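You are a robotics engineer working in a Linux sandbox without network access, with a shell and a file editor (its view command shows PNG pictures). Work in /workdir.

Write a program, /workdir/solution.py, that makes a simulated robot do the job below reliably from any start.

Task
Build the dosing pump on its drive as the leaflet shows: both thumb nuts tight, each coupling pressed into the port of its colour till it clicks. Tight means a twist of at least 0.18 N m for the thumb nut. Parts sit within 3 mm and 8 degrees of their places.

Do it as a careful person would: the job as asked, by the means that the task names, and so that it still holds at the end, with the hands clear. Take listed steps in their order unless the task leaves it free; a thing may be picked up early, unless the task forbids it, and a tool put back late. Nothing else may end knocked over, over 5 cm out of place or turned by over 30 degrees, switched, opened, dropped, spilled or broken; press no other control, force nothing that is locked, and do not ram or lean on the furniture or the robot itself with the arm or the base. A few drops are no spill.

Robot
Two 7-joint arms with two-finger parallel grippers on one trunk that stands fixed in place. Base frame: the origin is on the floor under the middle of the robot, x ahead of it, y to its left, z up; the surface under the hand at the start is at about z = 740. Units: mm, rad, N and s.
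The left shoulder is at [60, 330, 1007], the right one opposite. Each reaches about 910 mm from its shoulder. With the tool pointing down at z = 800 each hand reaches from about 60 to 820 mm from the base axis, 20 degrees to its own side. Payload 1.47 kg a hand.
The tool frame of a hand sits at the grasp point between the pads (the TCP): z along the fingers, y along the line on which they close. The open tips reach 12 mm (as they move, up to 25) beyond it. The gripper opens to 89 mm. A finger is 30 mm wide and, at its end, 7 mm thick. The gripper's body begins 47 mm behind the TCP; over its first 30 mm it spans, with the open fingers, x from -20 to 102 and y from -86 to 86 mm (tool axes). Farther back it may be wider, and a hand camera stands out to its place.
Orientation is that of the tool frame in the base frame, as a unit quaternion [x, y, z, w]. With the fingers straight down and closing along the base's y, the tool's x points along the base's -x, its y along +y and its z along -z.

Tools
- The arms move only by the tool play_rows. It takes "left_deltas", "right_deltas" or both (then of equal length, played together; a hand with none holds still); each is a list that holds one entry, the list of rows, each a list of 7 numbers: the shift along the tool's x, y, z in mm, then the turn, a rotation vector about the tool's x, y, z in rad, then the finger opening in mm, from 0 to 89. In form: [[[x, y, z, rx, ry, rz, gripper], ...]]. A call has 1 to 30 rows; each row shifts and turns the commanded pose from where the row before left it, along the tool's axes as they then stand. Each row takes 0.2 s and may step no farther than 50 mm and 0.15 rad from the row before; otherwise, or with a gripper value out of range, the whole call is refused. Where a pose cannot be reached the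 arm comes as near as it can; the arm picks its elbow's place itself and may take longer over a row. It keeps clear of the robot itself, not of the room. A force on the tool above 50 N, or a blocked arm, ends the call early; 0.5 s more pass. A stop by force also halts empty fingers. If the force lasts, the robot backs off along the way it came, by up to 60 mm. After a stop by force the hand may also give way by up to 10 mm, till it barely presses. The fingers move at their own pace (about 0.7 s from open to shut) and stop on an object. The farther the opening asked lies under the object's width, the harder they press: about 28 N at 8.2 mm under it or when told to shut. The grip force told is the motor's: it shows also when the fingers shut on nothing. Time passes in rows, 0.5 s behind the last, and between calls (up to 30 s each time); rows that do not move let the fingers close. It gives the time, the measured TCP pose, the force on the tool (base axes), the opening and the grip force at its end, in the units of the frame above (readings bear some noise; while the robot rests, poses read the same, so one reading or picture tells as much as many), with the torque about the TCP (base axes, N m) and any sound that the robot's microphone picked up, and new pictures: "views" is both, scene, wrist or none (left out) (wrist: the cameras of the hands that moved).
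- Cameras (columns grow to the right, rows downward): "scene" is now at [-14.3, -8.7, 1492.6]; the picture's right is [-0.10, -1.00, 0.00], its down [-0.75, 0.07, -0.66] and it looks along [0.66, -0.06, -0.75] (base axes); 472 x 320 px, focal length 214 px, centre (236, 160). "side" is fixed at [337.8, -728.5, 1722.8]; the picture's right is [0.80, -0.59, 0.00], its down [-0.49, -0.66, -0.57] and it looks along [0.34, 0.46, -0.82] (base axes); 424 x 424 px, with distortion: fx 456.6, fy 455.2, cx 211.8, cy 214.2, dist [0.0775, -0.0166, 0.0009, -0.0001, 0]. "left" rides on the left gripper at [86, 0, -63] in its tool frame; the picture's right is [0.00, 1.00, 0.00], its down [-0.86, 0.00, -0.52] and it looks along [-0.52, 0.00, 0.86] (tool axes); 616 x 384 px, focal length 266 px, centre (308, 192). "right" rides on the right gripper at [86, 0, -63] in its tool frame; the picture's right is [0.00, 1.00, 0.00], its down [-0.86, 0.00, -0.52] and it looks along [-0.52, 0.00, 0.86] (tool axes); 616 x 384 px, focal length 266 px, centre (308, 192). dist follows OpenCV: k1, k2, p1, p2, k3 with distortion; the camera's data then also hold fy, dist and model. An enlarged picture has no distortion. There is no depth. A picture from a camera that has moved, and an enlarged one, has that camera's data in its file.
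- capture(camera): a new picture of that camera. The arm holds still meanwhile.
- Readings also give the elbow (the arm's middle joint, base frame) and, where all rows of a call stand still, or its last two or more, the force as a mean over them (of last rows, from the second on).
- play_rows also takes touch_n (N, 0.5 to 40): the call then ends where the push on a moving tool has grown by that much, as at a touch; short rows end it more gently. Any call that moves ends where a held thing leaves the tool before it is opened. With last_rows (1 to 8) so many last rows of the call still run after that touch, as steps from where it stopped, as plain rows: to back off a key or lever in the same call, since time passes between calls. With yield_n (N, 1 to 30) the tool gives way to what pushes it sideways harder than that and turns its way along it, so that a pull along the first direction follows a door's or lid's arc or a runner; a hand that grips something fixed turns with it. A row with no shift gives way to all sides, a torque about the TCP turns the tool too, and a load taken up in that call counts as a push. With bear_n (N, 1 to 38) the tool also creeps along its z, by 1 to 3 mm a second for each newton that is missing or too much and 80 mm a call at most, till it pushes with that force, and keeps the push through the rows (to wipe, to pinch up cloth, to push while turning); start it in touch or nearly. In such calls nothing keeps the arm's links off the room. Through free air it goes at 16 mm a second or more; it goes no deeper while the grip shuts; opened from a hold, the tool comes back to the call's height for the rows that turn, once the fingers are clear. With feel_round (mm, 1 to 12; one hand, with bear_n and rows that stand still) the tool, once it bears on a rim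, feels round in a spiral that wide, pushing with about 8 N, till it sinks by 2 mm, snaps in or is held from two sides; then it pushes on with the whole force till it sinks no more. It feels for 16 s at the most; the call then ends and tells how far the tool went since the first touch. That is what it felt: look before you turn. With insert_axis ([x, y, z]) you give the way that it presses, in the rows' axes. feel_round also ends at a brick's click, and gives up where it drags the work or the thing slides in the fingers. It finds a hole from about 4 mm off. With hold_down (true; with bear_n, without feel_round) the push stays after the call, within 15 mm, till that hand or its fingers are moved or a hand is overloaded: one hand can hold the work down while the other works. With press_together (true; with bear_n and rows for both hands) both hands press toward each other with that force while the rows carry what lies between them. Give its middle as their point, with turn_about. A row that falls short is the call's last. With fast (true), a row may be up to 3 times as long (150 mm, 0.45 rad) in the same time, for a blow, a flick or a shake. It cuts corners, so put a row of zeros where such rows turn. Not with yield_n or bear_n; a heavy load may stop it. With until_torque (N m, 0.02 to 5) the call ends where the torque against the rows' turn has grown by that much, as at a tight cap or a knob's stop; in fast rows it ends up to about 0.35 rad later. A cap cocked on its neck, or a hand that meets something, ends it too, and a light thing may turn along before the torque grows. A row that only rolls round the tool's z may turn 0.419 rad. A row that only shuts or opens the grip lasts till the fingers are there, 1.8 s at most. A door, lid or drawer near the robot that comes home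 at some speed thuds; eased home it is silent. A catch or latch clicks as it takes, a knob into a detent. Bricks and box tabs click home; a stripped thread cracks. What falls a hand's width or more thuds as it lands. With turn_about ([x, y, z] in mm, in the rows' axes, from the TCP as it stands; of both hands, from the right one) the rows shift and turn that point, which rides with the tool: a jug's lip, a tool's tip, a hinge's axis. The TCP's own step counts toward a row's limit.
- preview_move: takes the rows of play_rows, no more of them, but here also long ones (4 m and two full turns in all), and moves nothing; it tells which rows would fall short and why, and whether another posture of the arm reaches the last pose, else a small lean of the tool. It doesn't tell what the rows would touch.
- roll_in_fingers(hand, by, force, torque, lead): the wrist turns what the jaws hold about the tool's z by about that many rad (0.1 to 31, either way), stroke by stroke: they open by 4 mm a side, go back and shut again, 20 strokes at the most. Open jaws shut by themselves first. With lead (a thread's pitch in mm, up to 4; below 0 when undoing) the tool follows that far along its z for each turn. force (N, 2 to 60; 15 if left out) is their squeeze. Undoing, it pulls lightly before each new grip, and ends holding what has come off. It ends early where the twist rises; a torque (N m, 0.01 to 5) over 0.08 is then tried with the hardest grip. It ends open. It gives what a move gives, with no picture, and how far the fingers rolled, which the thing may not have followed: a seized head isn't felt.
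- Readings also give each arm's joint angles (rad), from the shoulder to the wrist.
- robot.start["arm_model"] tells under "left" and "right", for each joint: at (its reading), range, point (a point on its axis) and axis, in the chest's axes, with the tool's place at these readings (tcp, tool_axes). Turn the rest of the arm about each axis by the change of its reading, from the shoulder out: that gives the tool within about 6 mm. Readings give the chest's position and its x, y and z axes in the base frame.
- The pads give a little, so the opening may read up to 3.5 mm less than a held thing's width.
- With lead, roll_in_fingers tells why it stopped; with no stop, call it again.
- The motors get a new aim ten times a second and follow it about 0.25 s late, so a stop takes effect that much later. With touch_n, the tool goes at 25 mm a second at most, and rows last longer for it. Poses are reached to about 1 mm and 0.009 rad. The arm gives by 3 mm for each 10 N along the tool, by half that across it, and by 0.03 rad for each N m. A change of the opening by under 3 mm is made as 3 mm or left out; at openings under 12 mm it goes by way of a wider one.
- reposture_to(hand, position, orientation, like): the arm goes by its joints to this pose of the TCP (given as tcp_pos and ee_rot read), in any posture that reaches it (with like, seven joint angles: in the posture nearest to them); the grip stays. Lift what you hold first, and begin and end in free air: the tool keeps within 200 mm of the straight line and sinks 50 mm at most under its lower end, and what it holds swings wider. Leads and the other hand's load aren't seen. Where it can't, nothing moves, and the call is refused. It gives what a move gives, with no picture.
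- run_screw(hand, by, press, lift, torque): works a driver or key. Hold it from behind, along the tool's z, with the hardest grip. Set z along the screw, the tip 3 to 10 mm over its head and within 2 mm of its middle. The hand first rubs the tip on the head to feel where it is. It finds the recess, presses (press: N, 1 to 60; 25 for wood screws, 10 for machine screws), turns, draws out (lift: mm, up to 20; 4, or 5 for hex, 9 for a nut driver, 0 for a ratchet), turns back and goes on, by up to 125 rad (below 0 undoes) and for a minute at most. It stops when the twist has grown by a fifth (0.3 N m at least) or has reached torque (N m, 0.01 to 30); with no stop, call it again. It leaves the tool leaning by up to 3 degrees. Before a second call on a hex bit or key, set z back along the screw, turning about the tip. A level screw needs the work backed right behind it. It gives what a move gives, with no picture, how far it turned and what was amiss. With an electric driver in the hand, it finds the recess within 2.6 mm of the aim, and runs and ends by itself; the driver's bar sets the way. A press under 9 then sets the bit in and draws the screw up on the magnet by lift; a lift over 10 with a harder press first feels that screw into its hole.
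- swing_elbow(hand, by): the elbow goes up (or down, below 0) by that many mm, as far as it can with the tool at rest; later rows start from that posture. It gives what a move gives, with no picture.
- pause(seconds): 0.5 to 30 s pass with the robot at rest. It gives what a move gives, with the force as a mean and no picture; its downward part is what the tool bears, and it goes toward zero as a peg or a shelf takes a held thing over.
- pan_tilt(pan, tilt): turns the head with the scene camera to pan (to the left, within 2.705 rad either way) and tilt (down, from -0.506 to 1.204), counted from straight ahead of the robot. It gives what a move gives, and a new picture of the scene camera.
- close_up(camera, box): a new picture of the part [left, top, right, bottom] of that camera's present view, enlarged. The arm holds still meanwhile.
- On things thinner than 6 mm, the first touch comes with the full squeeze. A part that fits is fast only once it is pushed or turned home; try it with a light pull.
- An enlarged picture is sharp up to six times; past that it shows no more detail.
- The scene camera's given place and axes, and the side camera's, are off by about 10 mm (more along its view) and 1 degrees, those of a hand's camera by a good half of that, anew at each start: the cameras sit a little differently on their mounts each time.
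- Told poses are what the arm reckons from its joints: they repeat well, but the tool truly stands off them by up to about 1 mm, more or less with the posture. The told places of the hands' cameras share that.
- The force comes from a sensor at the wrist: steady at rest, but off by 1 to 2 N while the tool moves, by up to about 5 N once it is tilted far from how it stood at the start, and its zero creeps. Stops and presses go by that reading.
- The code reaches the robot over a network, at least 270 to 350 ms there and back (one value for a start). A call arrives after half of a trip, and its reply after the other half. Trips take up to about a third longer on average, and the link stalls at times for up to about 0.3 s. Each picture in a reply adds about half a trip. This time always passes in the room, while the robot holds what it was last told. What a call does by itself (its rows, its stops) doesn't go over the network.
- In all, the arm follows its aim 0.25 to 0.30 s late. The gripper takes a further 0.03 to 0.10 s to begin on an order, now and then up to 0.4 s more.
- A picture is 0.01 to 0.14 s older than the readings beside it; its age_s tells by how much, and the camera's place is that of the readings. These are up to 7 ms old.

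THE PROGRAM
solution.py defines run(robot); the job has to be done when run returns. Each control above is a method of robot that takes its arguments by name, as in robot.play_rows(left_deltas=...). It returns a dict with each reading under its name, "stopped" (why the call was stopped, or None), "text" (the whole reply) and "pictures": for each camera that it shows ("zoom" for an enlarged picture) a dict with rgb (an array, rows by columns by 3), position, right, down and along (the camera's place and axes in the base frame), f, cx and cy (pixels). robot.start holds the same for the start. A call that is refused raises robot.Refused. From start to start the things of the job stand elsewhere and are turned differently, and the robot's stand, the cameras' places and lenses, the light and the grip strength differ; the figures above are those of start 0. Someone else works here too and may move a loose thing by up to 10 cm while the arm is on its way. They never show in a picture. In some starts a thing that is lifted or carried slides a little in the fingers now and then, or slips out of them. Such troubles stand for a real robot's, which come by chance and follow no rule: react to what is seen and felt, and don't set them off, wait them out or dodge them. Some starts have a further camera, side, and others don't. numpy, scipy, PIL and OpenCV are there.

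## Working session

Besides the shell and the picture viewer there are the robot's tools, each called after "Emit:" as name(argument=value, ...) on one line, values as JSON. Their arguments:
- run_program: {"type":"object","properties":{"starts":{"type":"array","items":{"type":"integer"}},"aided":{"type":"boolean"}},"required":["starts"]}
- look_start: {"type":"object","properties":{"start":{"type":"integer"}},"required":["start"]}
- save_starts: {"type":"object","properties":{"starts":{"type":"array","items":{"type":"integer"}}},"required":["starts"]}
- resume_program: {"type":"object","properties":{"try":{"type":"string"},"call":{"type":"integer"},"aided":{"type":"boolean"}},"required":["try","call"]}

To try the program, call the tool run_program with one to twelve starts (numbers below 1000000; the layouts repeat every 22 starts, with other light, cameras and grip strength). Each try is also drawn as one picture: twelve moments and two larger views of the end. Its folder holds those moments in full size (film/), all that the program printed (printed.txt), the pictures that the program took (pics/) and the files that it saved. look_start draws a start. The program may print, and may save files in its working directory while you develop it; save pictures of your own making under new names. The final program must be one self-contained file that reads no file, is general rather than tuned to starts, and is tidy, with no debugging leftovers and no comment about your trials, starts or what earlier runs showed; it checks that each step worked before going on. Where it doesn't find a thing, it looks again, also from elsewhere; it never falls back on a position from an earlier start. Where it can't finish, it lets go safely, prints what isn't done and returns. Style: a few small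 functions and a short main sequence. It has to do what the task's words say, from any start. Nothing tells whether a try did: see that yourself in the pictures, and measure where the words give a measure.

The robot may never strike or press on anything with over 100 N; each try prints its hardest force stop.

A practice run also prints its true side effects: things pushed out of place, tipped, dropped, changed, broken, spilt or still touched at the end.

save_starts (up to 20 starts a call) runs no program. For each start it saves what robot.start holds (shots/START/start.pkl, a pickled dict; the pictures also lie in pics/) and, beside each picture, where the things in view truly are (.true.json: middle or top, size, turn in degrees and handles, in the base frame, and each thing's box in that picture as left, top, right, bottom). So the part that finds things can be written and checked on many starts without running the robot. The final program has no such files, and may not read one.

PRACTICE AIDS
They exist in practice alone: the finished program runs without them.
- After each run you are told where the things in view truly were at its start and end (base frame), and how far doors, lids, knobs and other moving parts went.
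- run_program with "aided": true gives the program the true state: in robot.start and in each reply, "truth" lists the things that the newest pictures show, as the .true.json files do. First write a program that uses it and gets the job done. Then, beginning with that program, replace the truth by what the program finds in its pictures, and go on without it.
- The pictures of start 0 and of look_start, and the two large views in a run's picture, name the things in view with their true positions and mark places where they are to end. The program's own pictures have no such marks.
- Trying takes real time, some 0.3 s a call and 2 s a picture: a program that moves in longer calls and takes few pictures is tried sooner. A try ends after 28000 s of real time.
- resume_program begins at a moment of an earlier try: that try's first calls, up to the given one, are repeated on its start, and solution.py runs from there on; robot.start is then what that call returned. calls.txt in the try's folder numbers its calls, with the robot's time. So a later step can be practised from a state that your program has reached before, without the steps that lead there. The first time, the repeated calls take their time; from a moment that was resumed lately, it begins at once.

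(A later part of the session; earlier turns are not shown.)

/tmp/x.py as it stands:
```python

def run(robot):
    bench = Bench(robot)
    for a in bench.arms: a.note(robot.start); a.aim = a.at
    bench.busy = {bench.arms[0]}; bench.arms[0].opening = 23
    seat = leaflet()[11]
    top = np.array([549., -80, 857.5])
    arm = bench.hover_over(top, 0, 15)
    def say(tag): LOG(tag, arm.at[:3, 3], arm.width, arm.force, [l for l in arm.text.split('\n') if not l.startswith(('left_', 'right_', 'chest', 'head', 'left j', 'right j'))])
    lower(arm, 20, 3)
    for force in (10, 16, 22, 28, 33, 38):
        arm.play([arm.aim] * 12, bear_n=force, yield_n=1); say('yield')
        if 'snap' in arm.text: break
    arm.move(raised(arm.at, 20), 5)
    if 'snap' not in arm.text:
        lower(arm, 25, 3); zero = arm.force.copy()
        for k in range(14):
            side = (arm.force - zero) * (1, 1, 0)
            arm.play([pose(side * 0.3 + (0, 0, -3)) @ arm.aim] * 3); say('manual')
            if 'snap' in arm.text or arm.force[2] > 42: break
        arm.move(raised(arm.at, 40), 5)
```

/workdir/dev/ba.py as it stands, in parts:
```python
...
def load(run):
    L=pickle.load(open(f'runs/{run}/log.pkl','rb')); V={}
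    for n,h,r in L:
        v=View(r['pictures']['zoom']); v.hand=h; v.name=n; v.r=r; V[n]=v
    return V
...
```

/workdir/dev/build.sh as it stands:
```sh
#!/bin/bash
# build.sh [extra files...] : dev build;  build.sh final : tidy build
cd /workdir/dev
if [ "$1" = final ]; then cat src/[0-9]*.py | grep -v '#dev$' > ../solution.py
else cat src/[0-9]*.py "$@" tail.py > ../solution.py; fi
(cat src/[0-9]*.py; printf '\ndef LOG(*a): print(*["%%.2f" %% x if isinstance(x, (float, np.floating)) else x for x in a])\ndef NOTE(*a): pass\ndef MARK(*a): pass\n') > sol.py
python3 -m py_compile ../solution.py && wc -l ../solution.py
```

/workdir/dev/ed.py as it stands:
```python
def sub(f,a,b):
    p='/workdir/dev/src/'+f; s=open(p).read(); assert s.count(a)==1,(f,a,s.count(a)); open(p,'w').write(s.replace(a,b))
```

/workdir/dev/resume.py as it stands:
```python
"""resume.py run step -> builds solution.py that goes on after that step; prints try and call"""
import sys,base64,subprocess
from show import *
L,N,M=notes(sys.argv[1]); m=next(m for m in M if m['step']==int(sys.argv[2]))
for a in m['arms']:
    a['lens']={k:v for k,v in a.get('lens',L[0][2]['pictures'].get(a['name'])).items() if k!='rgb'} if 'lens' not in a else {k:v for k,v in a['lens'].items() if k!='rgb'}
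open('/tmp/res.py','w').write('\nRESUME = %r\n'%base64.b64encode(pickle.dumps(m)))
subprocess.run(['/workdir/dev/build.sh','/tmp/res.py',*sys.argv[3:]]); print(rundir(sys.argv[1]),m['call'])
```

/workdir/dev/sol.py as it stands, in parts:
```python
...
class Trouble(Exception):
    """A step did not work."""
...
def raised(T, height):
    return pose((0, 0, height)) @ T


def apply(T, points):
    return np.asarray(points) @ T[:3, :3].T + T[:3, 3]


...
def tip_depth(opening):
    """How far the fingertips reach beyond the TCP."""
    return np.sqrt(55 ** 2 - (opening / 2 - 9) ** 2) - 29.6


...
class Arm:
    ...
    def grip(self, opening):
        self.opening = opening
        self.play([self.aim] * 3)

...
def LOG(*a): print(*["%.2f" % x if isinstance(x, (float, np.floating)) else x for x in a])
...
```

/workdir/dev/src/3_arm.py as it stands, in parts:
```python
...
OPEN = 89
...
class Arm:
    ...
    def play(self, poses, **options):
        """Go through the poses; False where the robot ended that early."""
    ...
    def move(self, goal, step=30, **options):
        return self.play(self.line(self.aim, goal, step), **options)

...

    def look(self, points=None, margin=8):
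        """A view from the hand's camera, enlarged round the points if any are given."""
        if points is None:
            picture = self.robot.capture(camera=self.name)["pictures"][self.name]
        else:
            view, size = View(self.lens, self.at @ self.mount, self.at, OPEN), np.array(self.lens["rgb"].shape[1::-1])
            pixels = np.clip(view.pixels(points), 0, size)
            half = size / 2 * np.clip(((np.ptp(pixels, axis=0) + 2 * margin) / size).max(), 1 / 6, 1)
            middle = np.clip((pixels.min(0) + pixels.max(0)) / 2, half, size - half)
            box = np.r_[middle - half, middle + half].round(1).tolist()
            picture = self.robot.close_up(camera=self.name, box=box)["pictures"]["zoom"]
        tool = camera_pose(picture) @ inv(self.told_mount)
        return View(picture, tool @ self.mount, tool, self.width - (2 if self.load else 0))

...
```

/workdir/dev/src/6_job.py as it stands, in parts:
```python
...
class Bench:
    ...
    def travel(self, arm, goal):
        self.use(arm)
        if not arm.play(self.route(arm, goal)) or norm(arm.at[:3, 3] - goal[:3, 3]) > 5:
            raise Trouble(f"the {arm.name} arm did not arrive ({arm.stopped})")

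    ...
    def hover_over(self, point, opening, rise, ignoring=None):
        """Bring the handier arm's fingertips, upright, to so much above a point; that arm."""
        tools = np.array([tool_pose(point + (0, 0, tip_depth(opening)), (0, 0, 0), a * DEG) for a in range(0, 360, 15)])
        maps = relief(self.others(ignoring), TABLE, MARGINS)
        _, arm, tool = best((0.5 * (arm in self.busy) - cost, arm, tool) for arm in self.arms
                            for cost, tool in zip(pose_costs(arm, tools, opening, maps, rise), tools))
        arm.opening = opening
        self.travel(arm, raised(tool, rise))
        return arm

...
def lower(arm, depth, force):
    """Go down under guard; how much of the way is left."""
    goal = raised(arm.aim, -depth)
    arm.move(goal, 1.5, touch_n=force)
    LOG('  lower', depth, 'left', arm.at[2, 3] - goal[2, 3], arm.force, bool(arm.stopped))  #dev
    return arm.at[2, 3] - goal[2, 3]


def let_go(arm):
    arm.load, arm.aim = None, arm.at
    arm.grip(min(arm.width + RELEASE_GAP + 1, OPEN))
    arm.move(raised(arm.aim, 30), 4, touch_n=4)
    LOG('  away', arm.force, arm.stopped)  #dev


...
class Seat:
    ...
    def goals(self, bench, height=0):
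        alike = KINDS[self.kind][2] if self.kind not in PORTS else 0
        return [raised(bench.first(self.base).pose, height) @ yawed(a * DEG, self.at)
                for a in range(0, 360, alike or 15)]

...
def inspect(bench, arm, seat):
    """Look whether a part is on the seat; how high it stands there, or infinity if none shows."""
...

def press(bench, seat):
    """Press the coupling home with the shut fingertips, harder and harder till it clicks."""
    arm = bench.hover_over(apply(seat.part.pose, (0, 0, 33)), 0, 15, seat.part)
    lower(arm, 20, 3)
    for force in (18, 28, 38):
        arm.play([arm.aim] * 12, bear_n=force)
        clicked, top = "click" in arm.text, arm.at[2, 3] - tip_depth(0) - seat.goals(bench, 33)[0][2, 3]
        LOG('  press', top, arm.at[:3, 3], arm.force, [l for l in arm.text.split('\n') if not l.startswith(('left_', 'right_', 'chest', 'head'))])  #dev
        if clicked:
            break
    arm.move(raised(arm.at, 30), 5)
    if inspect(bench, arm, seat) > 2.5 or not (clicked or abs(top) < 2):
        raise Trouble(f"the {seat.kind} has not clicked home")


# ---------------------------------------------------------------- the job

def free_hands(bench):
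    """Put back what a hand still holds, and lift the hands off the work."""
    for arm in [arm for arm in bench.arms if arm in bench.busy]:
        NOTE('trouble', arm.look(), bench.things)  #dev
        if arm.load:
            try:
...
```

Emit:
resume_program(try="019_start1", call=275)

```text
start 1: the program ran to its end; ended at 955 s after 1 calls; force stops 0; side effects: none; picture: runs/023_start1/film.png
truly, at the start (base frame, mm): pump rotor middle [366.0, 142.0, 753.0], turned -179.0 degrees; pump roller middle [516.0, 239.0, 748.0], turned 176.0 degrees; pump roller middle [775.0, -39.0, 748.0], turned 9.0 degrees; pump roller middle [754.0, -93.0, 748.0], turned 107.0 degrees; pump roller middle [374.0, -32.0, 748.0], turned 89.0 degrees; rotor plate middle [452.0, -139.0, 750.0], turned -17.0 degrees; pump housing middle [543.0, -315.0, 753.0], turned 3.0 degrees; tube cassette middle [419.0, -507.0, 752.0], turned 119.0 degrees; pump cover middle [714.0, -287.0, 750.0], turned -78.0 degrees; thumb nut middle [695.0, -69.0, 749.0], turned -59.0 degrees; thumb nut middle [481.0, -15.0, 749.0], turned -64.0 degrees; inlet coupling middle [641.0, 320.0, 748.0], turned -8.0 degrees; outlet coupling middle [609.0, 170.0, 748.0], turned 34.0 degrees; coupling holder middle [720.0, 170.0, 751.0], turned -90.0 degrees
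truly, at the end (base frame, mm): pump rotor middle [610.0, -110.0, 808.0], turned 179.0 degrees; pump roller middle [593.0, -126.0, 807.0], turned 136.0 degrees; pump roller middle [594.0, -94.0, 807.0], turned 87.0 degrees; rotor plate middle [609.0, -110.0, 826.0], turned -2.0 degrees; pump housing middle [616.0, -110.0, 808.0], turned -90.0 degrees; tube cassette middle [594.0, -110.0, 807.0], turned -89.0 degrees; pump cover middle [615.0, -110.0, 832.0], turned -90.0 degrees; thumb nut middle [610.0, -168.0, 835.0], turned -36.0 degrees; thumb nut middle [610.0, -52.0, 835.0], turned -45.0 degrees; inlet coupling middle [549.0, -81.0, 834.0], turned -149.0 degrees; outlet coupling middle [609.0, 170.0, 748.0], turned 34.0 degrees; coupling holder middle [720.0, 170.0, 751.0], turned -90.0 degrees; leaflet middle [916.0, -195.0, 873.0], turned -93.0 degrees
~~~~~~^^^^^^^^^^^^^^^^^^^^^^^^^
  File "solution.py", line 890, in travel
    raise Trouble(f"the {arm.name} arm did not arrive ({arm.stopped})")
<run_path>.Trouble: the left arm did not arrive (stopped in row 20 (left hand): the held thing left the tool; the commanded pose is now the measured one)

calls 2 cpu 0
```

```bash
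cd /workdir/dev; python3 - <<'E'
from ed import sub
sub('6_job.py', """        arm.opening = opening
        self.travel(arm, raised(tool, rise))""", """        arm.grip(opening)
        self.travel(arm, raised(tool, rise))""")
E
python3 resume.py 18_1 8 /tmp/x.py; cat src/5_plan.py
```

```text
1388 ../solution.py
018_start1 212


# ---------------------------------------------------------------- choosing a grip

# Where each kind is gripped: x, y, the way the jaws close (None for any), the width, from and to what height.
GRIPS = {"rotor": [(0, 0, a, 51, 7, 25) for a in (45, 135)],
         "roller": [(0, 0, None, 18, 3.5, 15.5)],
         "plate": [(0, 0, None, 16, 8, 18)],
         "housing": [(-20, y, 90, 27.5, 10, 27) for y in (-56.2, 56.2)]
         + [(46.7 * np.cos(a * DEG), 46.7 * np.sin(a * DEG), a, 13.6, 10, 27) for a in (-50, -25, 0, 25, 50)],
         "cassette": [(-59, 0, 0, 28, 8.5, 23.5)],
         "cover": [(0, 0, None, 30, 7.5, 19.5)],
         "nut": [(0, 0, None, 25.7, 6, 16.5)],
         **dict.fromkeys(PORTS, [(0, 0, None, 16.8, 3, 17.5), (0, 0, None, 9, 22, 28)])}
LEANS = (0, -10, 10, -15, 15, -25, 20, 25, 30, 40)
PICK_GAP, RELEASE_GAP = 9, 5
MARGINS, CRAMPED = (1, 3, 5, 10), (np.inf, 6, 1.5, 0.3)
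GRID = np.array([(0, -1000), (1300, 800)])


def block(x0, x1, y, z0, z1, step):
    """Points on the faces of a box."""
    axes = [np.linspace(a, b, int((b - a) / step) + 2) for a, b in ((x0, x1), (-y, y), (z0, z1))]
    points = np.array(list(product(*axes)))
    return points[((points == points.min(0)) | (points == points.max(0))).any(1)]


def hand_points(opening):
    """Points on the fingers, the gripper, its camera and the wrist, in the tool's frame."""
    pieces = [apply(f.pose, f.shape.points[::5] if f.kind == "finger" else f.shape.skin[::70])
              for f in fingers(np.eye(4), opening)]
    return np.vstack([*pieces, block(-20, 20, opening / 2 + 42, -80, -47, 10), block(60, 104, 18, -85, -47, 10),
                      block(-55, 55, 55, -290, -85, 30)])


def relief(things, level, margins):
    """For each margin, a map of the greatest height within that distance."""
    top = np.full(GRID[1] - GRID[0], level, np.float32)
    for thing in things:
        points = apply(thing.pose, thing.shape.skin)
        np.maximum.at(top, cells(points), points[:, 2])
    top = cv2.morphologyEx(top, cv2.MORPH_CLOSE, np.ones((5, 5)))
    discs = [cv2.getStructuringElement(cv2.MORPH_ELLIPSE, (2 * m + 1,) * 2) for m in margins]
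    return [cv2.dilate(top, disc) for disc in discs]


def cells(points):
    index = np.clip(points[..., :2] - GRID[0] + 0.5, 0, GRID[1] - GRID[0] - 1).astype(int)
    return index[..., 0], index[..., 1]


def overlaps(tools, points, maps):
    """For each map and tool pose, how far the points that ride with the tool dip under the map."""
    points = points @ tools[:, :3, :3].transpose(0, 2, 1) + tools[:, None, :3, 3]
    index = cells(points)
    return np.array([(top[index] - points[..., 2]).max(1) for top in maps])


def pose_costs(arm, tools, opening, maps, rise):
    """How awkward each tool pose is, for the arm and for the room round the hand."""
    shape, tools = tools.shape[:-2], tools.reshape(-1, 4, 4)
    cost, points = np.maximum(arm.strain(tools), arm.strain(raised(tools, rise))), hand_points(opening)
    for i in np.array_split(np.flatnonzero(np.isfinite(cost)), len(cost) // 1000 + 1):
        cost[i] += np.where(overlaps(tools[i], points, maps).T > -0.5, CRAMPED, 0).sum(1)
    for failed in arm.failed:
        cost += 8 * (norm((tools - failed)[:, :3] * (30, 30, 30, 1), axis=(1, 2)) < 15)
    return cost.reshape(shape)


def sites(thing):
    """Where a thing can be pinched as it lies: the line that the pads touch, ways to close, width, tip height."""
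    bottom, axis = apply(thing.pose, thing.shape.points)[:, 2].min(), thing.pose[:3, 2]
    along = np.arctan2(axis[1], axis[0]) + np.array([0, np.pi])
    for x, y, way, width, low, high in GRIPS[thing.kind]:
        line = apply(thing.pose, [(x, y, z) for z in np.arange(low, high)])
        if thing.lying:
            yield from ((line, along + np.pi / 2, width, bottom + height) for height in (2, 5))
        else:
            ways = np.arange(0, 360, 15) if way is None else np.array([way, way + 180])
            yield line, np.arctan2(*thing.pose[1::-1, 0]) + ways * DEG, width, max(line[:, 2].min(), bottom + 2)
    if thing.lying:
        yield thing.middle + np.outer(range(-3, 4), (0, 0, 1)), along, np.ptp(thing.shape.box[:, 2]), bottom + 2


def grips(thing, leans):
    """Ways to grip a thing as it lies: per width, the tool's poses in the thing's frame and how poorly each holds."""
    body = apply(thing.pose, thing.shape.points[::7])
    for line, ways, width, tip_height in sites(thing):
        tools, costs = [], []
        for way, lean, offset in product(ways, leans, (0, -4, 4, -8, 8, -11, 11)):
            depth = (12.2 + offset * np.sign(lean)) * abs(np.sin(lean * DEG)) + 6.4 * np.cos(lean * DEG) + 3.6
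            tips = yawed(way - np.pi / 2, (*line.mean(0)[:2], tip_height + depth))
            tips = tips @ pose(turn=(0, -lean * DEG, 0)) @ DOWN @ pose((-offset, 0, 10))
            x, _, z = apply(inv(tips), line).T
            touching = np.sum((abs(x) < 14) & (z < -2))
            x, y, z = apply(inv(tips), body).T
            if touching > 3 and not np.any((abs(x) < 16) & (z < 0) & (abs(abs(y) - width / 2 - 4.5) < 2.5)):
                tools.append(tips @ pose((0, 0, -tip_depth(width))))
                costs.append((lean / 20) ** 2 + (offset / 7) ** 2 + 6 / touching + 4 * (width < 10))
        if tools:
            yield width, inv(thing.pose) @ np.array(tools), np.array(costs)


@dataclass
class Plan:
    """A carry from start to goal, both poses of the part. The grip is the tool's pose in the part's frame."""
    cost: float = np.inf
    arm: Arm = None
    width: float = 0
    opening: float = 0
    grip: np.ndarray = None
    start: np.ndarray = None
    goal: np.ndarray = None


def cheapest(plans):
    return min(plans, key=lambda plan: plan.cost)


def plans(arms, thing, starts, goals, goal_costs, maps, leans=LEANS, gap=PICK_GAP):
    """For each of the thing's start poses, the best plan to carry it to one of the goals."""
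    starts, goals, found = np.array(starts), np.array(goals), [Plan()] * len(starts)
    for arm, (width, held, costs) in product(arms, grips(thing, leans)):
        picks = costs + pose_costs(arm, starts[:, None] @ held, width + gap, maps, 45)
        usable = np.isfinite(picks).any(0)
        if usable.any():
            picks, held = picks[:, usable], held[usable]
            places = pose_costs(arm, goals[:, None] @ held, width + RELEASE_GAP, maps, 20) + np.c_[goal_costs]
            for n, total in enumerate(picks + places.min(0)):
                j = total.argmin()
                plan = Plan(total[j], arm, width, width + gap, held[j], starts[n], goals[places[:, j].argmin()])
                found[n] = cheapest([found[n], plan])
    return found
```

Emit:
resume_program(try="019_start1", call=275)

```text
start 1: the program ran to its end; ended at 957 s after 2 calls; force stops 0; side effects: none; picture: runs/024_start1/film.png
truly, at the start (base frame, mm): pump rotor middle [366.0, 142.0, 753.0], turned -179.0 degrees; pump roller middle [516.0, 239.0, 748.0], turned 176.0 degrees; pump roller middle [775.0, -39.0, 748.0], turned 9.0 degrees; pump roller middle [754.0, -93.0, 748.0], turned 107.0 degrees; pump roller middle [374.0, -32.0, 748.0], turned 89.0 degrees; rotor plate middle [452.0, -139.0, 750.0], turned -17.0 degrees; pump housing middle [543.0, -315.0, 753.0], turned 3.0 degrees; tube cassette middle [419.0, -507.0, 752.0], turned 119.0 degrees; pump cover middle [714.0, -287.0, 750.0], turned -78.0 degrees; thumb nut middle [695.0, -69.0, 749.0], turned -59.0 degrees; thumb nut middle [481.0, -15.0, 749.0], turned -64.0 degrees; inlet coupling middle [641.0, 320.0, 748.0], turned -8.0 degrees; outlet coupling middle [609.0, 170.0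, 748.0], turned 34.0 degrees; coupling holder middle [720.0, 170.0, 751.0], turned -90.0 degrees
truly, at the end (base frame, mm): pump rotor middle [610.0, -110.0, 808.0], turned 179.0 degrees; pump roller middle [593.0, -126.0, 807.0], turned 137.0 degrees; pump roller middle [594.0, -94.0, 807.0], turned 88.0 degrees; rotor plate middle [609.0, -110.0, 826.0], turned -1.0 degrees; pump housing middle [616.0, -110.0, 808.0], turned -90.0 degrees; tube cassette middle [595.0, -110.0, 807.0], turned -90.0 degrees; pump cover middle [615.0, -110.0, 832.0], turned -90.0 degrees; thumb nut middle [610.0, -168.0, 835.0], turned -36.0 degrees; thumb nut middle [610.0, -52.0, 835.0], turned -45.0 degrees; inlet coupling middle [550.0, -81.0, 834.0], turned -150.0 degrees; outlet coupling middle [609.0, 170.0, 748.0], turned 34.0 degrees; coupling holder middle [720.0, 170.0, 751.0], turned -90.0 degrees; leaflet middle [916.0, -195.0, 873.0], turned -93.0 degrees
~~~~~~^^^^^^^^^^^^^^^^^^^^^^^^^
  File "solution.py", line 890, in travel
    raise Trouble(f"the {arm.name} arm did not arrive ({arm.stopped})")
<run_path>.Trouble: the left arm did not arrive (stopped in row 19 (left hand): the held thing left the tool; the commanded pose is now the measured one)

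calls 3 cpu 0
```

```bash
cd /workdir; cat runs/024_start1/dev.txt | head -20; python3 - <<'E'
import pickle, numpy as np
np.set_printoptions(precision=2, suppress=True, linewidth=170)
L=pickle.load(open('runs/024_start1/log.pkl','rb'))
for n,kw,r in L:
    print(n); 
    for k,v in kw.items(): print(k, np.array(v[0]))
    print(r['text'])
E
tail -12 runs/019_start1/calls.txt | cut -c1-200; sed -n 268,278p runs/019_start1/calls.txt | cut -c1-200
```

```text
[2] Traceback (most recent call last):
  File "solution.py", line 1369, in run
    _run(REC)
    ~~~~^^^^^
  File "solution.py", line 1317, in run
    arm = bench.hover_over(top, 0, 15)
  File "solution.py", line 908, in hover_over
    self.travel(arm, raised(tool, rise))
    ~~~~~~~~~~~^^^^^^^^^^^^^^^^^^^^^^^^^
  File "solution.py", line 890, in travel
    raise Trouble(f"the {arm.name} arm did not arrive ({arm.stopped})")
<run_path>.Trouble: the left arm did not arrive (stopped in row 19 (left hand): the held thing left the tool; the commanded pose is now the measured one)

start
t: 950.4
left_tcp_pos: [531.9, -89.7, 870.1]
left_ee_rot: [0.728, 0.196, 0.634, -0.171]
left_contact_force: [0.3, 0.7, 0.7]
left_ft_torque: [-0.06, 0.07, -0.11]
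left_width: 22.9
left_grip_force: 0.0
left_joint angles: [1.372, 0.908, -0.36, 1.524, -1.206, 1.339, 2.347]
left_elbow: [130.1, 78.0, 1149.1]
right_tcp_pos: [540.2, -540.2, 929.9]
right_ee_rot: [1.0, 0.0, 0.0, -0.002]
right_contact_force: [-0.1, 0.1, -0.5]
right_ft_torque: [-0.01, -0.02, -0.02]
right_width: 39.1
right_grip_force: 0.0
right_joint angles: [-0.386, 0.215, -0.031, 1.883, 0.012, 1.045, -0.422]
right_elbow: [165.0, -374.1, 1281.9]
left joints allow a turn about the tool's z of: [5.411, -0.698]
chest position: [0.1, 0.0, 1007.1]
chest axes: [[1.0, 0.0, 0.0], [0.0, 1.0, 0.0], [0.0, 0.0, 1.0]]
head pan, tilt: [-0.236, 0.953]
play_rows
left_deltas [[ 0.  0.  0.  0.  0. -0.  0.]
 [ 0.  0.  0.  0.  0. -0.  0.]
 [ 0.  0.  0.  0.  0. -0.  0.]]
t: 952.1
left_tcp_pos: [531.9, -90.0, 870.1]
left_ee_rot: [0.728, 0.196, 0.634, -0.171]
left_contact_force: [0.4, 0.7, 0.6]
left_mean force: [0.39, 0.63, 0.62]
left_ft_torque: [-0.06, 0.05, -0.12]
left_width: 8.7
left_grip_force: 28.3
left_joint angles: [1.372, 0.908, -0.36, 1.522, -1.206, 1.339, 2.347]
left_elbow: [130.1, 78.0, 1149.1]
right_tcp_pos: [540.2, -540.2, 929.9]
right_ee_rot: [1.0, 0.0, 0.0, -0.002]
right_contact_force: [-0.1, 0.1, -0.4]
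right_mean force: [-0.14, 0.06, -0.46]
right_ft_torque: [-0.01, -0.03, -0.02]
right_width: 39.1
right_grip_force: 0.0
right_joint angles: [-0.386, 0.215, -0.031, 1.883, 0.012, 1.045, -0.422]
right_elbow: [165.0, -374.1, 1281.9]
left joints allow a turn about the tool's z of: [5.411, -0.698]
chest position: [0.1, 0.0, 1007.1]
chest axes: [[1.0, 0.0, 0.0], [0.0, 1.0, 0.0], [0.0, 0.0, 1.0]]
head pan, tilt: [-0.236, 0.953]
play_rows
left_deltas [[ 0.   -0.    0.   -0.   -0.13 -0.    0.  ]
 [ 0.    0.   -0.   -0.   -0.13  0.    0.  ]
 [ 0.    0.    0.   -0.   -0.13  0.    0.  ]
 [-0.    0.    0.   -0.   -0.13  0.    0.  ]
 [-0.    0.    0.   -0.   -0.13 -0.    0.  ]
 [-0.   -0.   -0.   -0.   -0.13 -0.    0.  ]
 [-0.    0.    0.   -0.   -0.13  0.    0.  ]
 [ 0.    0.    0.   -0.   -0.13 -0.    0.  ]
 [ 0.   -0.   -0.   -0.   -0.13  0.    0.  ]
 [ 0.    0.    0.   -0.   -0.13  0.    0.  ]
 [ 0.    0.    0.   -0.   -0.13 -0.    0.  ]
 [ 1.97  0.01 -2.71 -0.   -0.    0.13  0.  ]
 [ 1.95 -0.24 -2.71 -0.   -0.    0.13  0.  ]
 [ 1.91 -0.5  -2.71 -0.    0.    0.13  0.  ]
 [ 1.82 -0.74 -2.71 -0.    0.    0.13  0.  ]
 [ 1.71 -0.97 -2.71 -0.    0.    0.13  0.  ]
 [ 1.57 -1.19 -2.71 -0.   -0.    0.13  0.  ]
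 [ 1.4  -1.38 -2.71 -0.    0.    0.13  0.  ]
 [ 1.21 -1.56 -2.71 -0.   -0.    0.13  0.  ]
 [ 0.99 -1.7  -2.71 -0.    0.    0.13  0.  ]
 [ 0.76 -1.82 -2.71 -0.    0.    0.13  0.  ]
 [-0.    0.    0.    0.    0.    0.    0.  ]
 [-0.    0.    0.    0.    0.    0.    0.  ]]
t: 956.5
left_tcp_pos: [542.4, -84.9, 889.3]
left_ee_rot: [0.98, -0.197, 0.001, 0.001]
left_contact_force: [-0.2, 0.2, 0.5]
left_ft_torque: [-0.04, -0.04, -0.02]
left_width: 0.0
left_grip_force: 22.7
left_joint angles: [0.49, 0.66, 0.311, 1.368, -0.206, 1.143, 0.428]
left_elbow: [245.9, 213.2, 1208.0]
right_tcp_pos: [540.2, -540.3, 929.9]
right_ee_rot: [1.0, 0.0, 0.0, -0.002]
right_contact_force: [-0.4, 0.1, -0.5]
right_ft_torque: [-0.01, -0.06, -0.01]
right_width: 39.1
right_grip_force: 0.2
right_joint angles: [-0.386, 0.215, -0.031, 1.883, 0.012, 1.045, -0.422]
right_elbow: [165.0, -374.1, 1281.9]
left joints allow a turn about the tool's z of: [3.84, -2.793]
chest position: [-0.0, -0.1, 1007.1]
chest axes: [[1.0, 0.0, 0.0001], [0.0, 1.0, 0.0001], [-0.0001, -0.0001, 1.0]]
head pan, tilt: [-0.236, 0.953]
stopped in row 19 (left hand): the held thing left the tool; the commanded pose is now the measured one
384 1186.4 s play_rows
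385 1189.7 s play_rows
386 1192.9 s play_rows
387 1196.1 s play_rows
388 1198.2 s play_rows
389 1198.5 s close_up
390 1198.9 s capture
391 1201.0 s capture
392 1202.5 s play_rows
393 1205.0 s play_rows
394 1207.0 s play_rows
395 1209.2 s reposture_to
268 935.5 s play_rows
269 935.8 s close_up
270 936.3 s capture
271 939.5 s play_rows
272 941.3 s play_rows
273 946.3 s play_rows
274 947.9 s play_rows
275 950.4 s play_rows
276 950.7 s close_up
277 951.1 s capture
278 958.7 s play_rows
```

```bash
cd /workdir/dev; sed -i 's/^    arm = bench.hover_over(top, 0, 15)/    a = bench.arms[0]; a.move(raised(a.aim, 20))\n    arm = bench.hover_over(top, 0, 15)/' /tmp/x.py; python3 resume.py 18_1 8 /tmp/x.py
```

```text
1389 ../solution.py
018_start1 212
```

Emit:
resume_program(try="019_start1", call=275)

```text
start 1: the program ran to its end; ended at 1000 s after 24 calls; force stops 0; side effects: none; picture: runs/025_start1/film.png
truly, at the start (base frame, mm): pump rotor middle [366.0, 142.0, 753.0], turned -179.0 degrees; pump roller middle [516.0, 239.0, 748.0], turned 176.0 degrees; pump roller middle [775.0, -39.0, 748.0], turned 9.0 degrees; pump roller middle [754.0, -93.0, 748.0], turned 107.0 degrees; pump roller middle [374.0, -32.0, 748.0], turned 89.0 degrees; rotor plate middle [452.0, -139.0, 750.0], turned -17.0 degrees; pump housing middle [543.0, -315.0, 753.0], turned 3.0 degrees; tube cassette middle [419.0, -507.0, 752.0], turned 119.0 degrees; pump cover middle [714.0, -287.0, 750.0], turned -78.0 degrees; thumb nut middle [695.0, -69.0, 749.0], turned -59.0 degrees; thumb nut middle [481.0, -15.0, 749.0], turned -64.0 degrees; inlet coupling middle [641.0, 320.0, 748.0], turned -8.0 degrees; outlet coupling middle [609.0, 170.0, 748.0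], turned 34.0 degrees; coupling holder middle [720.0, 170.0, 751.0], turned -90.0 degrees
truly, at the end (base frame, mm): pump rotor middle [610.0, -110.0, 808.0], turned 179.0 degrees; pump roller middle [593.0, -126.0, 807.0], turned 137.0 degrees; pump roller middle [594.0, -93.0, 807.0], turned 88.0 degrees; rotor plate middle [609.0, -110.0, 826.0], turned -2.0 degrees; pump housing middle [616.0, -110.0, 808.0], turned -90.0 degrees; tube cassette middle [594.0, -109.0, 807.0], turned -89.0 degrees; pump cover middle [615.0, -110.0, 832.0], turned -90.0 degrees; thumb nut middle [610.0, -168.0, 835.0], turned -36.0 degrees; thumb nut middle [610.0, -52.0, 835.0], turned -45.0 degrees; inlet coupling middle [550.0, -78.0, 829.0], turned -149.0 degrees; outlet coupling middle [609.0, 170.0, 748.0], turned 34.0 degrees; coupling holder middle [720.0, 170.0, 751.0], turned -90.0 degrees; leaflet middle [916.0, -195.0, 873.0], turned -93.0 degrees
calls 25 cpu 0
```

```bash
cd /workdir; cat runs/025_start1/dev.txt | cut -c1-300
```

```text
[4]   lower 20 left 4.47 [0.3 1.1 1.5] True
[5] yield [549.7 -80.9 881.2] 0.00 [ 0.1  1.2 10.2] ['t: 965.5']
[6] yield [550.8 -80.9 881.2] 0.00 [-0.4  1.4 16.1] ['t: 968.8']
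[7] yield [550.1 -81.  880.2] 0.00 [-0.4  1.  21.5] ['t: 972.0']
[8] yield [550.3 -80.4 875.7] 0.00 [ 0.4  1.6 26.8] ['t: 975.2', 'heard: snap']
[10]   lower 25 left 24.90 [0.6 0.3 1.6] True
[11] manual [546.5 -76.7 876.2] 0.00 [0.6 0.4 4.4] ['t: 980.0']
[12] manual [547.3 -77.1 876. ] 0.00 [0.1 0.9 8.1] ['t: 981.5']
[13] manual [547.6 -77.4 875.8] 0.00 [ 0.1  0.6 11.4] ['t: 982.9']
[14] manual [547.7 -77.4 875.8] 0.00 [-0.6  2.1 15.4] ['t: 984.3']
[15] manual [547.7 -77.5 875.8] 0.00 [-1.8  2.3 19.1] ['t: 985.8']
[16] manual [547.6 -77.5 875.8] 0.00 [-0.3  2.  22.1] ['t: 987.2']
[17] manual [547.7 -77.6 875.7] 0.00 [-1.5  2.4 25.9] ['t: 988.6']
[18] manual [547.7 -77.6 875.7] 0.00 [-1.1  2.6 27.9] ['t: 990.1']
[19] manual [547.7 -77.6 875.6] 0.00 [-1.1  2.4 31.4] ['t: 991.5']
[20] manual [548.  -77.7 875.5] 0.00 [-2.5  3.7 35.6] ['t: 992.9']
[21] manual [547.9 -77.7 875.4] 0.00 [-0.8  2.2 38.6] ['t: 994.4']
[22] manual [547.8 -77.7 875.4] 0.00 [-0.8  1.7 41.6] ['t: 995.8']
[23] manual [548.1 -77.9 875.3] 0.00 [-2.5  3.4 45.8] ['t: 997.2']
```

```bash
cd /workdir; python3 - <<'E'
import pickle, numpy as np
np.set_printoptions(precision=2, suppress=True, linewidth=170)
L=pickle.load(open('runs/025_start1/log.pkl','rb'))
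for i,(n,kw,r) in enumerate(L[:12]):
    print(i,n, {k:(np.array(v[0]).sum(0)[:6] if 'deltas' in k else v) for k,v in kw.items()}); 
    print('   ',r['left_tcp_pos'],r['left_ee_rot'],r['left_contact_force'],r['left_ft_torque'],r['stopped'])
E
```

```text
0 start {}
    [531.9, -89.7, 870.1] [0.728, 0.196, 0.634, -0.171] [0.3, 0.7, 0.7] [-0.06, 0.07, -0.11] None
1 play_rows {'left_deltas': array([19.81, -0.01, -2.75, -0.  , -0.  , -0.  ])}
    [531.4, -89.3, 889.9] [0.728, 0.196, 0.634, -0.172] [0.5, 0.7, 0.8] [-0.06, 0.08, -0.09] None
2 play_rows {'left_deltas': array([ 0.,  0.,  0., -0., -0.,  0.])}
    [531.5, -89.4, 889.9] [0.728, 0.196, 0.634, -0.171] [0.5, 0.7, 0.8] [-0.05, 0.09, -0.09] None
3 play_rows {'left_deltas': array([15.46, -9.92, -7.13, -0.  , -1.43,  1.31])}
    [549.0, -80.6, 897.0] [0.924, -0.383, 0.0, 0.001] [0.0, 0.9, 0.6] [-0.12, -0.02, -0.02] None
4 play_rows {'left_deltas': array([-0.  , -0.01, 20.  ,  0.  , -0.  ,  0.  ]), 'touch_n': 3}
    [549.4, -80.4, 881.6] [0.924, -0.382, 0.0, 0.001] [0.3, 1.1, 1.5] [-0.14, 0.03, -0.01] stopped in row 14 (left hand): the force on the tool changed by as much as was asked; the commanded pose now lies on the row's line, as far along as the tool got
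5 play_rows {'left_deltas': array([-0.,  0.,  0., -0.,  0., -0.]), 'bear_n': 10, 'yield_n': 1}
    [549.7, -80.9, 881.2] [0.924, -0.382, 0.004, 0.003] [0.1, 1.2, 10.2] [-0.1, 0.04, -0.01] None
6 play_rows {'left_deltas': array([-0.,  0.,  0., -0., -0., -0.]), 'bear_n': 16, 'yield_n': 1}
    [550.8, -80.9, 881.2] [0.924, -0.382, 0.004, 0.003] [-0.4, 1.4, 16.1] [-0.1, 0.07, -0.03] None
7 play_rows {'left_deltas': array([0., 0., 0., 0., 0., 0.]), 'bear_n': 22, 'yield_n': 1}
    [550.1, -81.0, 880.2] [0.925, -0.381, 0.004, 0.004] [-0.4, 1.0, 21.5] [-0.09, 0.06, -0.01] None
8 play_rows {'left_deltas': array([ 0., -0.,  0.,  0., -0., -0.]), 'bear_n': 28, 'yield_n': 1}
    [550.3, -80.4, 875.7] [0.923, -0.385, 0.002, 0.003] [0.4, 1.6, 26.8] [-0.13, 0.05, -0.02] None
9 play_rows {'left_deltas': array([  0.12,   0.08, -20.  ,   0.  ,  -0.  ,  -0.  ])}
    [546.6, -77.3, 876.3] [0.923, -0.386, -0.008, 0.002] [1.4, -0.9, 4.3] [-0.1, -0.06, -0.01] None
10 play_rows {'left_deltas': array([ 0.33, -0.25, 25.  ,  0.  ,  0.  ,  0.  ]), 'touch_n': 3}
    [546.6, -76.9, 876.2] [0.922, -0.386, -0.008, 0.002] [0.6, 0.3, 1.6] [-0.05, -0.01, -0.02] stopped in row 4 (left hand): the force on the tool changed by as much as was asked; the commanded pose now lies on the row's line, as far along as the tool got
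11 play_rows {'left_deltas': array([ 0.04, -0.03,  3.  , -0.  , -0.  ,  0.  ])}
    [546.5, -76.7, 876.2] [0.925, -0.38, -0.011, -0.001] [0.6, 0.4, 4.4] [-0.05, -0.01, -0.01] None
```

```bash
cd /workdir/dev; python3 - <<'E'
from ed import sub
s=open('src/6_job.py').read()
a=s.index('def press(bench, seat):'); b=s.index('# ---------------------------------------------------------------- the job')
s=s[:a]+'''def press(bench, seat):
    """Press the coupling home with the shut fingertips, harder and harder till it clicks."""
    arm = bench.hover_over(apply(seat.part.pose, (0, 0, 33)), 0, 15, seat.part)
    if lower(arm, 22, 3) < 1.5:
        raise Trouble(f"the fingertips do not meet the {seat.kind}")
    for force in (12, 19, 26, 32, 38, 38):
        arm.push(force)
        clicked = "snap" in arm.text or "click" in arm.text
        height = arm.at[2, 3] - tip_depth(0) - seat.goals(bench, 33)[0][2, 3]
        LOG('  press', height, arm.at[:3, 3], arm.force, [l for l in arm.text.split('\\n') if not l.startswith(('left_', 'right_', 'chest', 'head'))])  #dev
        if clicked:
            break
    arm.push(1)
    LOG('  eased', arm.at[:3, 3], arm.force)  #dev
    arm.move(raised(arm.at, 35), 5)
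    arm.grip(OPEN)
    if inspect(bench, arm, seat) > seat.limit or abs(height) > (4 if clicked else 2):
        raise Trouble(f"the {seat.kind} has not clicked home")


'''+s[b:]
open('src/6_job.py','w').write(s)
sub('6_job.py', "    arm.move(raised(arm.aim, 30), 4, touch_n=4)\n    LOG('  away'", "    arm.move(raised(arm.aim, 45), 4, touch_n=4)\n    LOG('  away'")
sub('3_arm.py', '''    def look(self, points''', '''    def push(self, force):
        """Bear on what the tool touches with that force, giving way to the sides so that the push stays straight."""
        self.play([self.aim] * 12, bear_n=force, yield_n=1)

    def look(self, points''')
E
./build.sh
```

```text
1374 ../solution.py
```

Emit:
run_program(starts=[13,16,17,18,19,20])

```text
start 13: the program ran to its end; ended at 84 s after 34 calls; force stops 0; side effects: none; picture: runs/026_start13/film.png
truly, at the start (base frame, mm): pump rotor middle [398.0, -88.0, 753.0], turned -9.0 degrees; pump roller middle [509.0, 208.0, 748.0], turned 136.0 degrees; pump roller middle [546.0, -122.0, 748.0], turned 12.0 degrees; pump roller middle [625.0, 6.0, 748.0], turned -104.0 degrees; pump roller middle [780.0, 174.0, 748.0], turned -68.0 degrees; rotor plate middle [709.0, -6.0, 750.0], turned -109.0 degrees; pump housing middle [512.0, -291.0, 753.0], turned -31.0 degrees; tube cassette middle [744.0, -577.0, 752.0], turned -146.0 degrees; pump cover middle [739.0, -340.0, 750.0], turned 118.0 degrees; thumb nut middle [518.0, 118.0, 749.0], turned 103.0 degrees; thumb nut middle [740.0, 270.0, 749.0], turned 156.0 degrees; inlet coupling middle [787.0, 75.0, 748.0], turned 3.0 degrees; outlet coupling middle [651.0, 181.0, 748.0], turned 16.0 degrees
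truly, at the end (base frame, mm): pump rotor middle [398.0, -88.0, 753.0], turned -9.0 degrees; pump roller middle [509.0, 208.0, 748.0], turned 136.0 degrees; pump roller middle [546.0, -122.0, 748.0], turned 12.0 degrees; pump roller middle [625.0, 6.0, 748.0], turned -104.0 degrees; pump roller middle [780.0, 174.0, 748.0], turned -68.0 degrees; rotor plate middle [709.0, -6.0, 750.0], turned -109.0 degrees; pump housing middle [512.0, -291.0, 753.0], turned -31.0 degrees; tube cassette middle [744.0, -577.0, 752.0], turned -146.0 degrees; pump cover middle [739.0, -340.0, 750.0], turned 118.0 degrees; thumb nut middle [518.0, 118.0, 749.0], turned 103.0 degrees; thumb nut middle [740.0, 270.0, 749.0], turned 156.0 degrees; inlet coupling middle [787.0, 75.0, 748.0], turned 3.0 degrees; outlet coupling middle [651.0, 181.0, 748.0], turned 16.0 degrees; coupling holder middle [727.0, 90.0, 751.0], turned -58.0 degrees; leaflet middle [977.0, -111.0, 873.0], turned -90.0 degrees
^^^^^^^^^^^^^^^^^^^^^^^^^^
  File "solution.py", line 1102, in measure_seat
    place = seat.goals(bench)[0][:3, 3]
            ~~~~~~~~~~^^^^^^^
  File "solution.py", line 1092, in goals
    alike = KINDS[self.kind][2] if self.kind not in PORTS else 0
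            ~~~~~^^^^^^^^^^^
KeyError: 'shaft'

calls 35 cpu 31

start 16: the program ran to its end; ended at 85 s after 34 calls; force stops 0; side effects: none; picture: runs/026_start16/film.png
truly, at the start (base frame, mm): pump rotor middle [613.0, 119.0, 753.0], turned 152.0 degrees; pump roller middle [634.0, 224.0, 748.0], turned 117.0 degrees; pump roller middle [477.0, 207.0, 748.0], turned 87.0 degrees; pump roller middle [745.0, -85.0, 748.0], turned -87.0 degrees; pump roller middle [640.0, 18.0, 748.0], turned -123.0 degrees; rotor plate middle [823.0, 182.0, 750.0], turned 59.0 degrees; pump housing middle [421.0, -253.0, 753.0], turned 23.0 degrees; tube cassette middle [571.0, -530.0, 752.0], turned 156.0 degrees; pump cover middle [680.0, -287.0, 750.0], turned -161.0 degrees; thumb nut middle [636.0, 380.0, 749.0], turned -146.0 degrees; thumb nut middle [417.0, 51.0, 749.0], turned -71.0 degrees; inlet coupling middle [712.0, 300.0, 748.0], turned -4.0 degrees; outlet coupling middle [589.0, 371.0, 748.0], turned 99.0 degrees
truly, at the end (base frame, mm): pump rotor middle [613.0, 119.0, 753.0], turned 152.0 degrees; pump roller middle [634.0, 224.0, 748.0], turned 117.0 degrees; pump roller middle [477.0, 207.0, 748.0], turned 87.0 degrees; pump roller middle [745.0, -85.0, 748.0], turned -87.0 degrees; pump roller middle [640.0, 18.0, 748.0], turned -123.0 degrees; rotor plate middle [823.0, 182.0, 750.0], turned 59.0 degrees; pump housing middle [421.0, -253.0, 753.0], turned 23.0 degrees; tube cassette middle [571.0, -530.0, 752.0], turned 156.0 degrees; pump cover middle [680.0, -287.0, 750.0], turned -161.0 degrees; thumb nut middle [636.0, 380.0, 749.0], turned -146.0 degrees; thumb nut middle [417.0, 51.0, 749.0], turned -71.0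 degrees; inlet coupling middle [712.0, 300.0, 748.0], turned -4.0 degrees; outlet coupling middle [589.0, 371.0, 748.0], turned 99.0 degrees; leaflet middle [887.0, -190.0, 873.0], turned -90.0 degrees; coupling holder middle [720.0, 170.0, 751.0], turned -90.0 degrees
^^^^^^^^^^^^^^^^^^^^^^^^^^
  File "solution.py", line 1102, in measure_seat
    place = seat.goals(bench)[0][:3, 3]
            ~~~~~~~~~~^^^^^^^
  File "solution.py", line 1092, in goals
    alike = KINDS[self.kind][2] if self.kind not in PORTS else 0
            ~~~~~^^^^^^^^^^^
KeyError: 'shaft'

calls 35 cpu 32

start 17: the program ran to its end; ended at 86 s after 34 calls; force stops 0; side effects: none; picture: runs/026_start17/film.png
truly, at the start (base frame, mm): pump rotor middle [652.0, 37.0, 753.0], turned -124.0 degrees; pump roller middle [677.0, 275.0, 748.0], turned -153.0 degrees; pump roller middle [775.0, 249.0, 748.0], turned -95.0 degrees; pump roller middle [502.0, -55.0, 748.0], turned 127.0 degrees; rotor plate middle [546.0, 228.0, 750.0], turned -148.0 degrees; pump housing middle [474.0, -320.0, 753.0], turned 3.0 degrees; tube cassette middle [753.0, -488.0, 752.0], turned -178.0 degrees; pump cover middle [721.0, -308.0, 750.0], turned 118.0 degrees; thumb nut middle [579.0, 115.0, 749.0], turned 62.0 degrees; thumb nut middle [610.0, 219.0, 749.0], turned -99.0 degrees; inlet coupling middle [760.0, 48.0, 748.0], turned 43.0 degrees; outlet coupling middle [728.0, 336.0, 748.0], turned 133.0 degrees
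truly, at the end (base frame, mm): pump rotor middle [652.0, 37.0, 753.0], turned -124.0 degrees; pump roller middle [698.0, -92.0, 748.0], turned 145.0 degrees; pump roller middle [677.0, 275.0, 748.0], turned -153.0 degrees; pump roller middle [775.0, 249.0, 748.0], turned -95.0 degrees; pump roller middle [502.0, -55.0, 748.0], turned 127.0 degrees; rotor plate middle [546.0, 228.0, 750.0], turned -148.0 degrees; pump housing middle [474.0, -320.0, 753.0], turned 3.0 degrees; tube cassette middle [753.0, -488.0, 752.0], turned -178.0 degrees; pump cover middle [721.0, -308.0, 750.0], turned 118.0 degrees; thumb nut middle [579.0, 115.0, 749.0], turned 62.0 degrees; thumb nut middle [610.0, 219.0, 749.0], turned -99.0 degrees; inlet coupling middle [760.0, 48.0, 748.0], turned 43.0 degrees; outlet coupling middle [728.0, 336.0, 748.0], turned 133.0 degrees; leaflet middle [908.0, 18.0, 873.0], turned -87.0 degrees; coupling holder middle [720.0, 170.0, 751.0], turned -90.0 degrees
^^^^^^^^^^^^^^^^^^^^^^^^^^
  File "solution.py", line 1102, in measure_seat
    place = seat.goals(bench)[0][:3, 3]
            ~~~~~~~~~~^^^^^^^
  File "solution.py", line 1092, in goals
    alike = KINDS[self.kind][2] if self.kind not in PORTS else 0
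            ~~~~~^^^^^^^^^^^
KeyError: 'shaft'

calls 35 cpu 34

start 18: the program ran to its end; ended at 87 s after 34 calls; force stops 0; side effects: none; picture: runs/026_start18/film.png
truly, at the start (base frame, mm): pump rotor middle [716.0, 26.0, 753.0], turned 149.0 degrees; pump roller middle [757.0, 408.0, 748.0], turned 101.0 degrees; pump roller middle [490.0, 192.0, 748.0], turned 24.0 degrees; pump roller middle [771.0, 217.0, 748.0], turned -26.0 degrees; pump roller middle [520.0, 431.0, 748.0], turned 30.0 degrees; rotor plate middle [489.0, 357.0, 750.0], turned -69.0 degrees; pump housing middle [497.0, -196.0, 753.0], turned -109.0 degrees; tube cassette middle [578.0, -405.0, 752.0], turned 20.0 degrees; pump cover middle [724.0, -185.0, 750.0], turned -92.0 degrees; thumb nut middle [462.0, 97.0, 749.0], turned -77.0 degrees; thumb nut middle [569.0, 219.0, 749.0], turned 66.0 degrees; inlet coupling middle [724.0, 112.0, 748.0], turned -114.0 degrees; outlet coupling middle [527.0, 87.0, 748.0], turned -8.0 degrees; coupling holder middle [720.0, 270.0, 751.0], turned -90.0 degrees
truly, at the end (base frame, mm): pump rotor middle [716.0, 26.0, 753.0], turned 149.0 degrees; pump roller middle [757.0, 408.0, 748.0], turned 101.0 degrees; pump roller middle [490.0, 192.0, 748.0], turned 24.0 degrees; pump roller middle [771.0, 217.0, 748.0], turned -26.0 degrees; pump roller middle [520.0, 431.0, 748.0], turned 30.0 degrees; rotor plate middle [489.0, 357.0, 750.0], turned -69.0 degrees; pump housing middle [497.0, -196.0, 753.0], turned -109.0 degrees; tube cassette middle [578.0, -405.0, 752.0], turned 20.0 degrees; pump cover middle [724.0, -185.0, 750.0], turned -92.0 degrees; thumb nut middle [462.0, 97.0, 749.0], turned -77.0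 degrees; thumb nut middle [569.0, 219.0, 749.0], turned 66.0 degrees; inlet coupling middle [724.0, 112.0, 748.0], turned -114.0 degrees; outlet coupling middle [527.0, 87.0, 748.0], turned -8.0 degrees; leaflet middle [918.0, 42.0, 873.0], turned -93.0 degrees; coupling holder middle [720.0, 270.0, 751.0], turned -90.0 degrees
^^^^^^^^^^^^^^^^^^^^^^^^^^
  File "solution.py", line 1102, in measure_seat
    place = seat.goals(bench)[0][:3, 3]
            ~~~~~~~~~~^^^^^^^
  File "solution.py", line 1092, in goals
    alike = KINDS[self.kind][2] if self.kind not in PORTS else 0
            ~~~~~^^^^^^^^^^^
KeyError: 'shaft'

calls 35 cpu 32

start 19: the program ran to its end; ended at 86 s after 34 calls; force stops 0; side effects: none; picture: runs/026_start19/film.png
truly, at the start (base frame, mm): pump rotor middle [437.0, -51.0, 753.0], turned -103.0 degrees; pump roller middle [703.0, -41.0, 748.0], turned 121.0 degrees; pump roller middle [396.0, 245.0, 748.0], turned -11.0 degrees; pump roller middle [545.0, 208.0, 748.0], turned 142.0 degrees; pump roller middle [790.0, -32.0, 748.0], turned 0.0 degrees; rotor plate middle [580.0, 70.0, 750.0], turned 161.0 degrees; pump housing middle [510.0, -298.0, 753.0], turned -157.0 degrees; tube cassette middle [689.0, -540.0, 752.0], turned -66.0 degrees; pump cover middle [696.0, -343.0, 750.0], turned -105.0 degrees; thumb nut middle [836.0, 210.0, 749.0], turned -117.0 degrees; thumb nut middle [736.0, 289.0, 749.0], turned 176.0 degrees; inlet coupling middle [757.0, 214.0, 748.0], turned -72.0 degrees; outlet coupling middle [661.0, 109.0, 748.0], turned 0.0 degrees; coupling holder middle [720.0, 170.0, 751.0], turned -90.0 degrees
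truly, at the end (base frame, mm): pump rotor middle [437.0, -51.0, 753.0], turned -103.0 degrees; pump roller middle [703.0, -41.0, 748.0], turned 121.0 degrees; pump roller middle [396.0, 245.0, 748.0], turned -11.0 degrees; pump roller middle [545.0, 208.0, 748.0], turned 142.0 degrees; pump roller middle [790.0, -32.0, 748.0], turned 0.0 degrees; rotor plate middle [580.0, 70.0, 750.0], turned 161.0 degrees; pump housing middle [510.0, -298.0, 753.0], turned -157.0 degrees; tube cassette middle [689.0, -540.0, 752.0], turned -66.0 degrees; pump cover middle [696.0, -343.0, 750.0], turned -105.0 degrees; thumb nut middle [836.0, 210.0, 749.0], turned -117.0 degrees; thumb nut middle [736.0, 289.0, 749.0], turned 176.0 degrees; inlet coupling middle [757.0, 214.0, 748.0], turned -72.0 degrees; outlet coupling middle [661.0, 109.0, 748.0], turned 0.0 degrees; leaflet middle [916.0, -208.0, 873.0], turned -89.0 degrees; coupling holder middle [720.0, 170.0, 751.0], turned -90.0 degrees
^^^^^^^^^^^^^^^^^^^^^^^^^^
  File "solution.py", line 1102, in measure_seat
    place = seat.goals(bench)[0][:3, 3]
            ~~~~~~~~~~^^^^^^^
  File "solution.py", line 1092, in goals
    alike = KINDS[self.kind][2] if self.kind not in PORTS else 0
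            ~~~~~^^^^^^^^^^^
KeyError: 'shaft'

calls 35 cpu 33

start 20: the program ran to its end; ended at 83 s after 34 calls; force stops 0; side effects: none; picture: runs/026_start20/film.png
truly, at the start (base frame, mm): pump rotor middle [538.0, 90.0, 753.0], turned 68.0 degrees; pump roller middle [400.0, 135.0, 748.0], turned 91.0 degrees; pump roller middle [762.0, 77.0, 748.0], turned 104.0 degrees; pump roller middle [535.0, 209.0, 748.0], turned 24.0 degrees; rotor plate middle [684.0, 52.0, 750.0], turned 151.0 degrees; pump housing middle [388.0, -230.0, 753.0], turned 125.0 degrees; tube cassette middle [525.0, -453.0, 752.0], turned 174.0 degrees; pump cover middle [668.0, -281.0, 750.0], turned 87.0 degrees; thumb nut middle [662.0, 322.0, 749.0], turned -155.0 degrees; thumb nut middle [604.0, 227.0, 749.0], turned -19.0 degrees; inlet coupling middle [771.0, 227.0, 748.0], turned 137.0 degrees; outlet coupling middle [804.0, 181.0, 748.0], turned 27.0 degrees; coupling holder middle [720.0, 170.0, 751.0], turned -90.0 degrees
truly, at the end (base frame, mm): pump rotor middle [538.0, 90.0, 753.0], turned 68.0 degrees; pump roller middle [400.0, 135.0, 748.0], turned 91.0 degrees; pump roller middle [690.0, -116.0, 748.0], turned -55.0 degrees; pump roller middle [762.0, 77.0, 748.0], turned 104.0 degrees; pump roller middle [535.0, 209.0, 748.0], turned 24.0 degrees; rotor plate middle [684.0, 52.0, 750.0], turned 151.0 degrees; pump housing middle [388.0, -230.0, 753.0], turned 125.0 degrees; tube cassette middle [525.0, -453.0, 752.0], turned 174.0 degrees; pump cover middle [668.0, -281.0, 750.0], turned 87.0 degrees; thumb nut middle [662.0, 322.0, 749.0], turned -155.0 degrees; thumb nut middle [604.0, 227.0, 749.0], turned -19.0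 degrees; inlet coupling middle [771.0, 227.0, 748.0], turned 137.0 degrees; outlet coupling middle [804.0, 181.0, 748.0], turned 27.0 degrees; leaflet middle [895.0, -162.0, 873.0], turned -92.0 degrees; coupling holder middle [720.0, 170.0, 751.0], turned -90.0 degrees
^^^^^^^^^^^^^^^^^^^^^^^^^^
  File "solution.py", line 1102, in measure_seat
    place = seat.goals(bench)[0][:3, 3]
            ~~~~~~~~~~^^^^^^^
  File "solution.py", line 1092, in goals
    alike = KINDS[self.kind][2] if self.kind not in PORTS else 0
            ~~~~~^^^^^^^^^^^
KeyError: 'shaft'

calls 35 cpu 37
```

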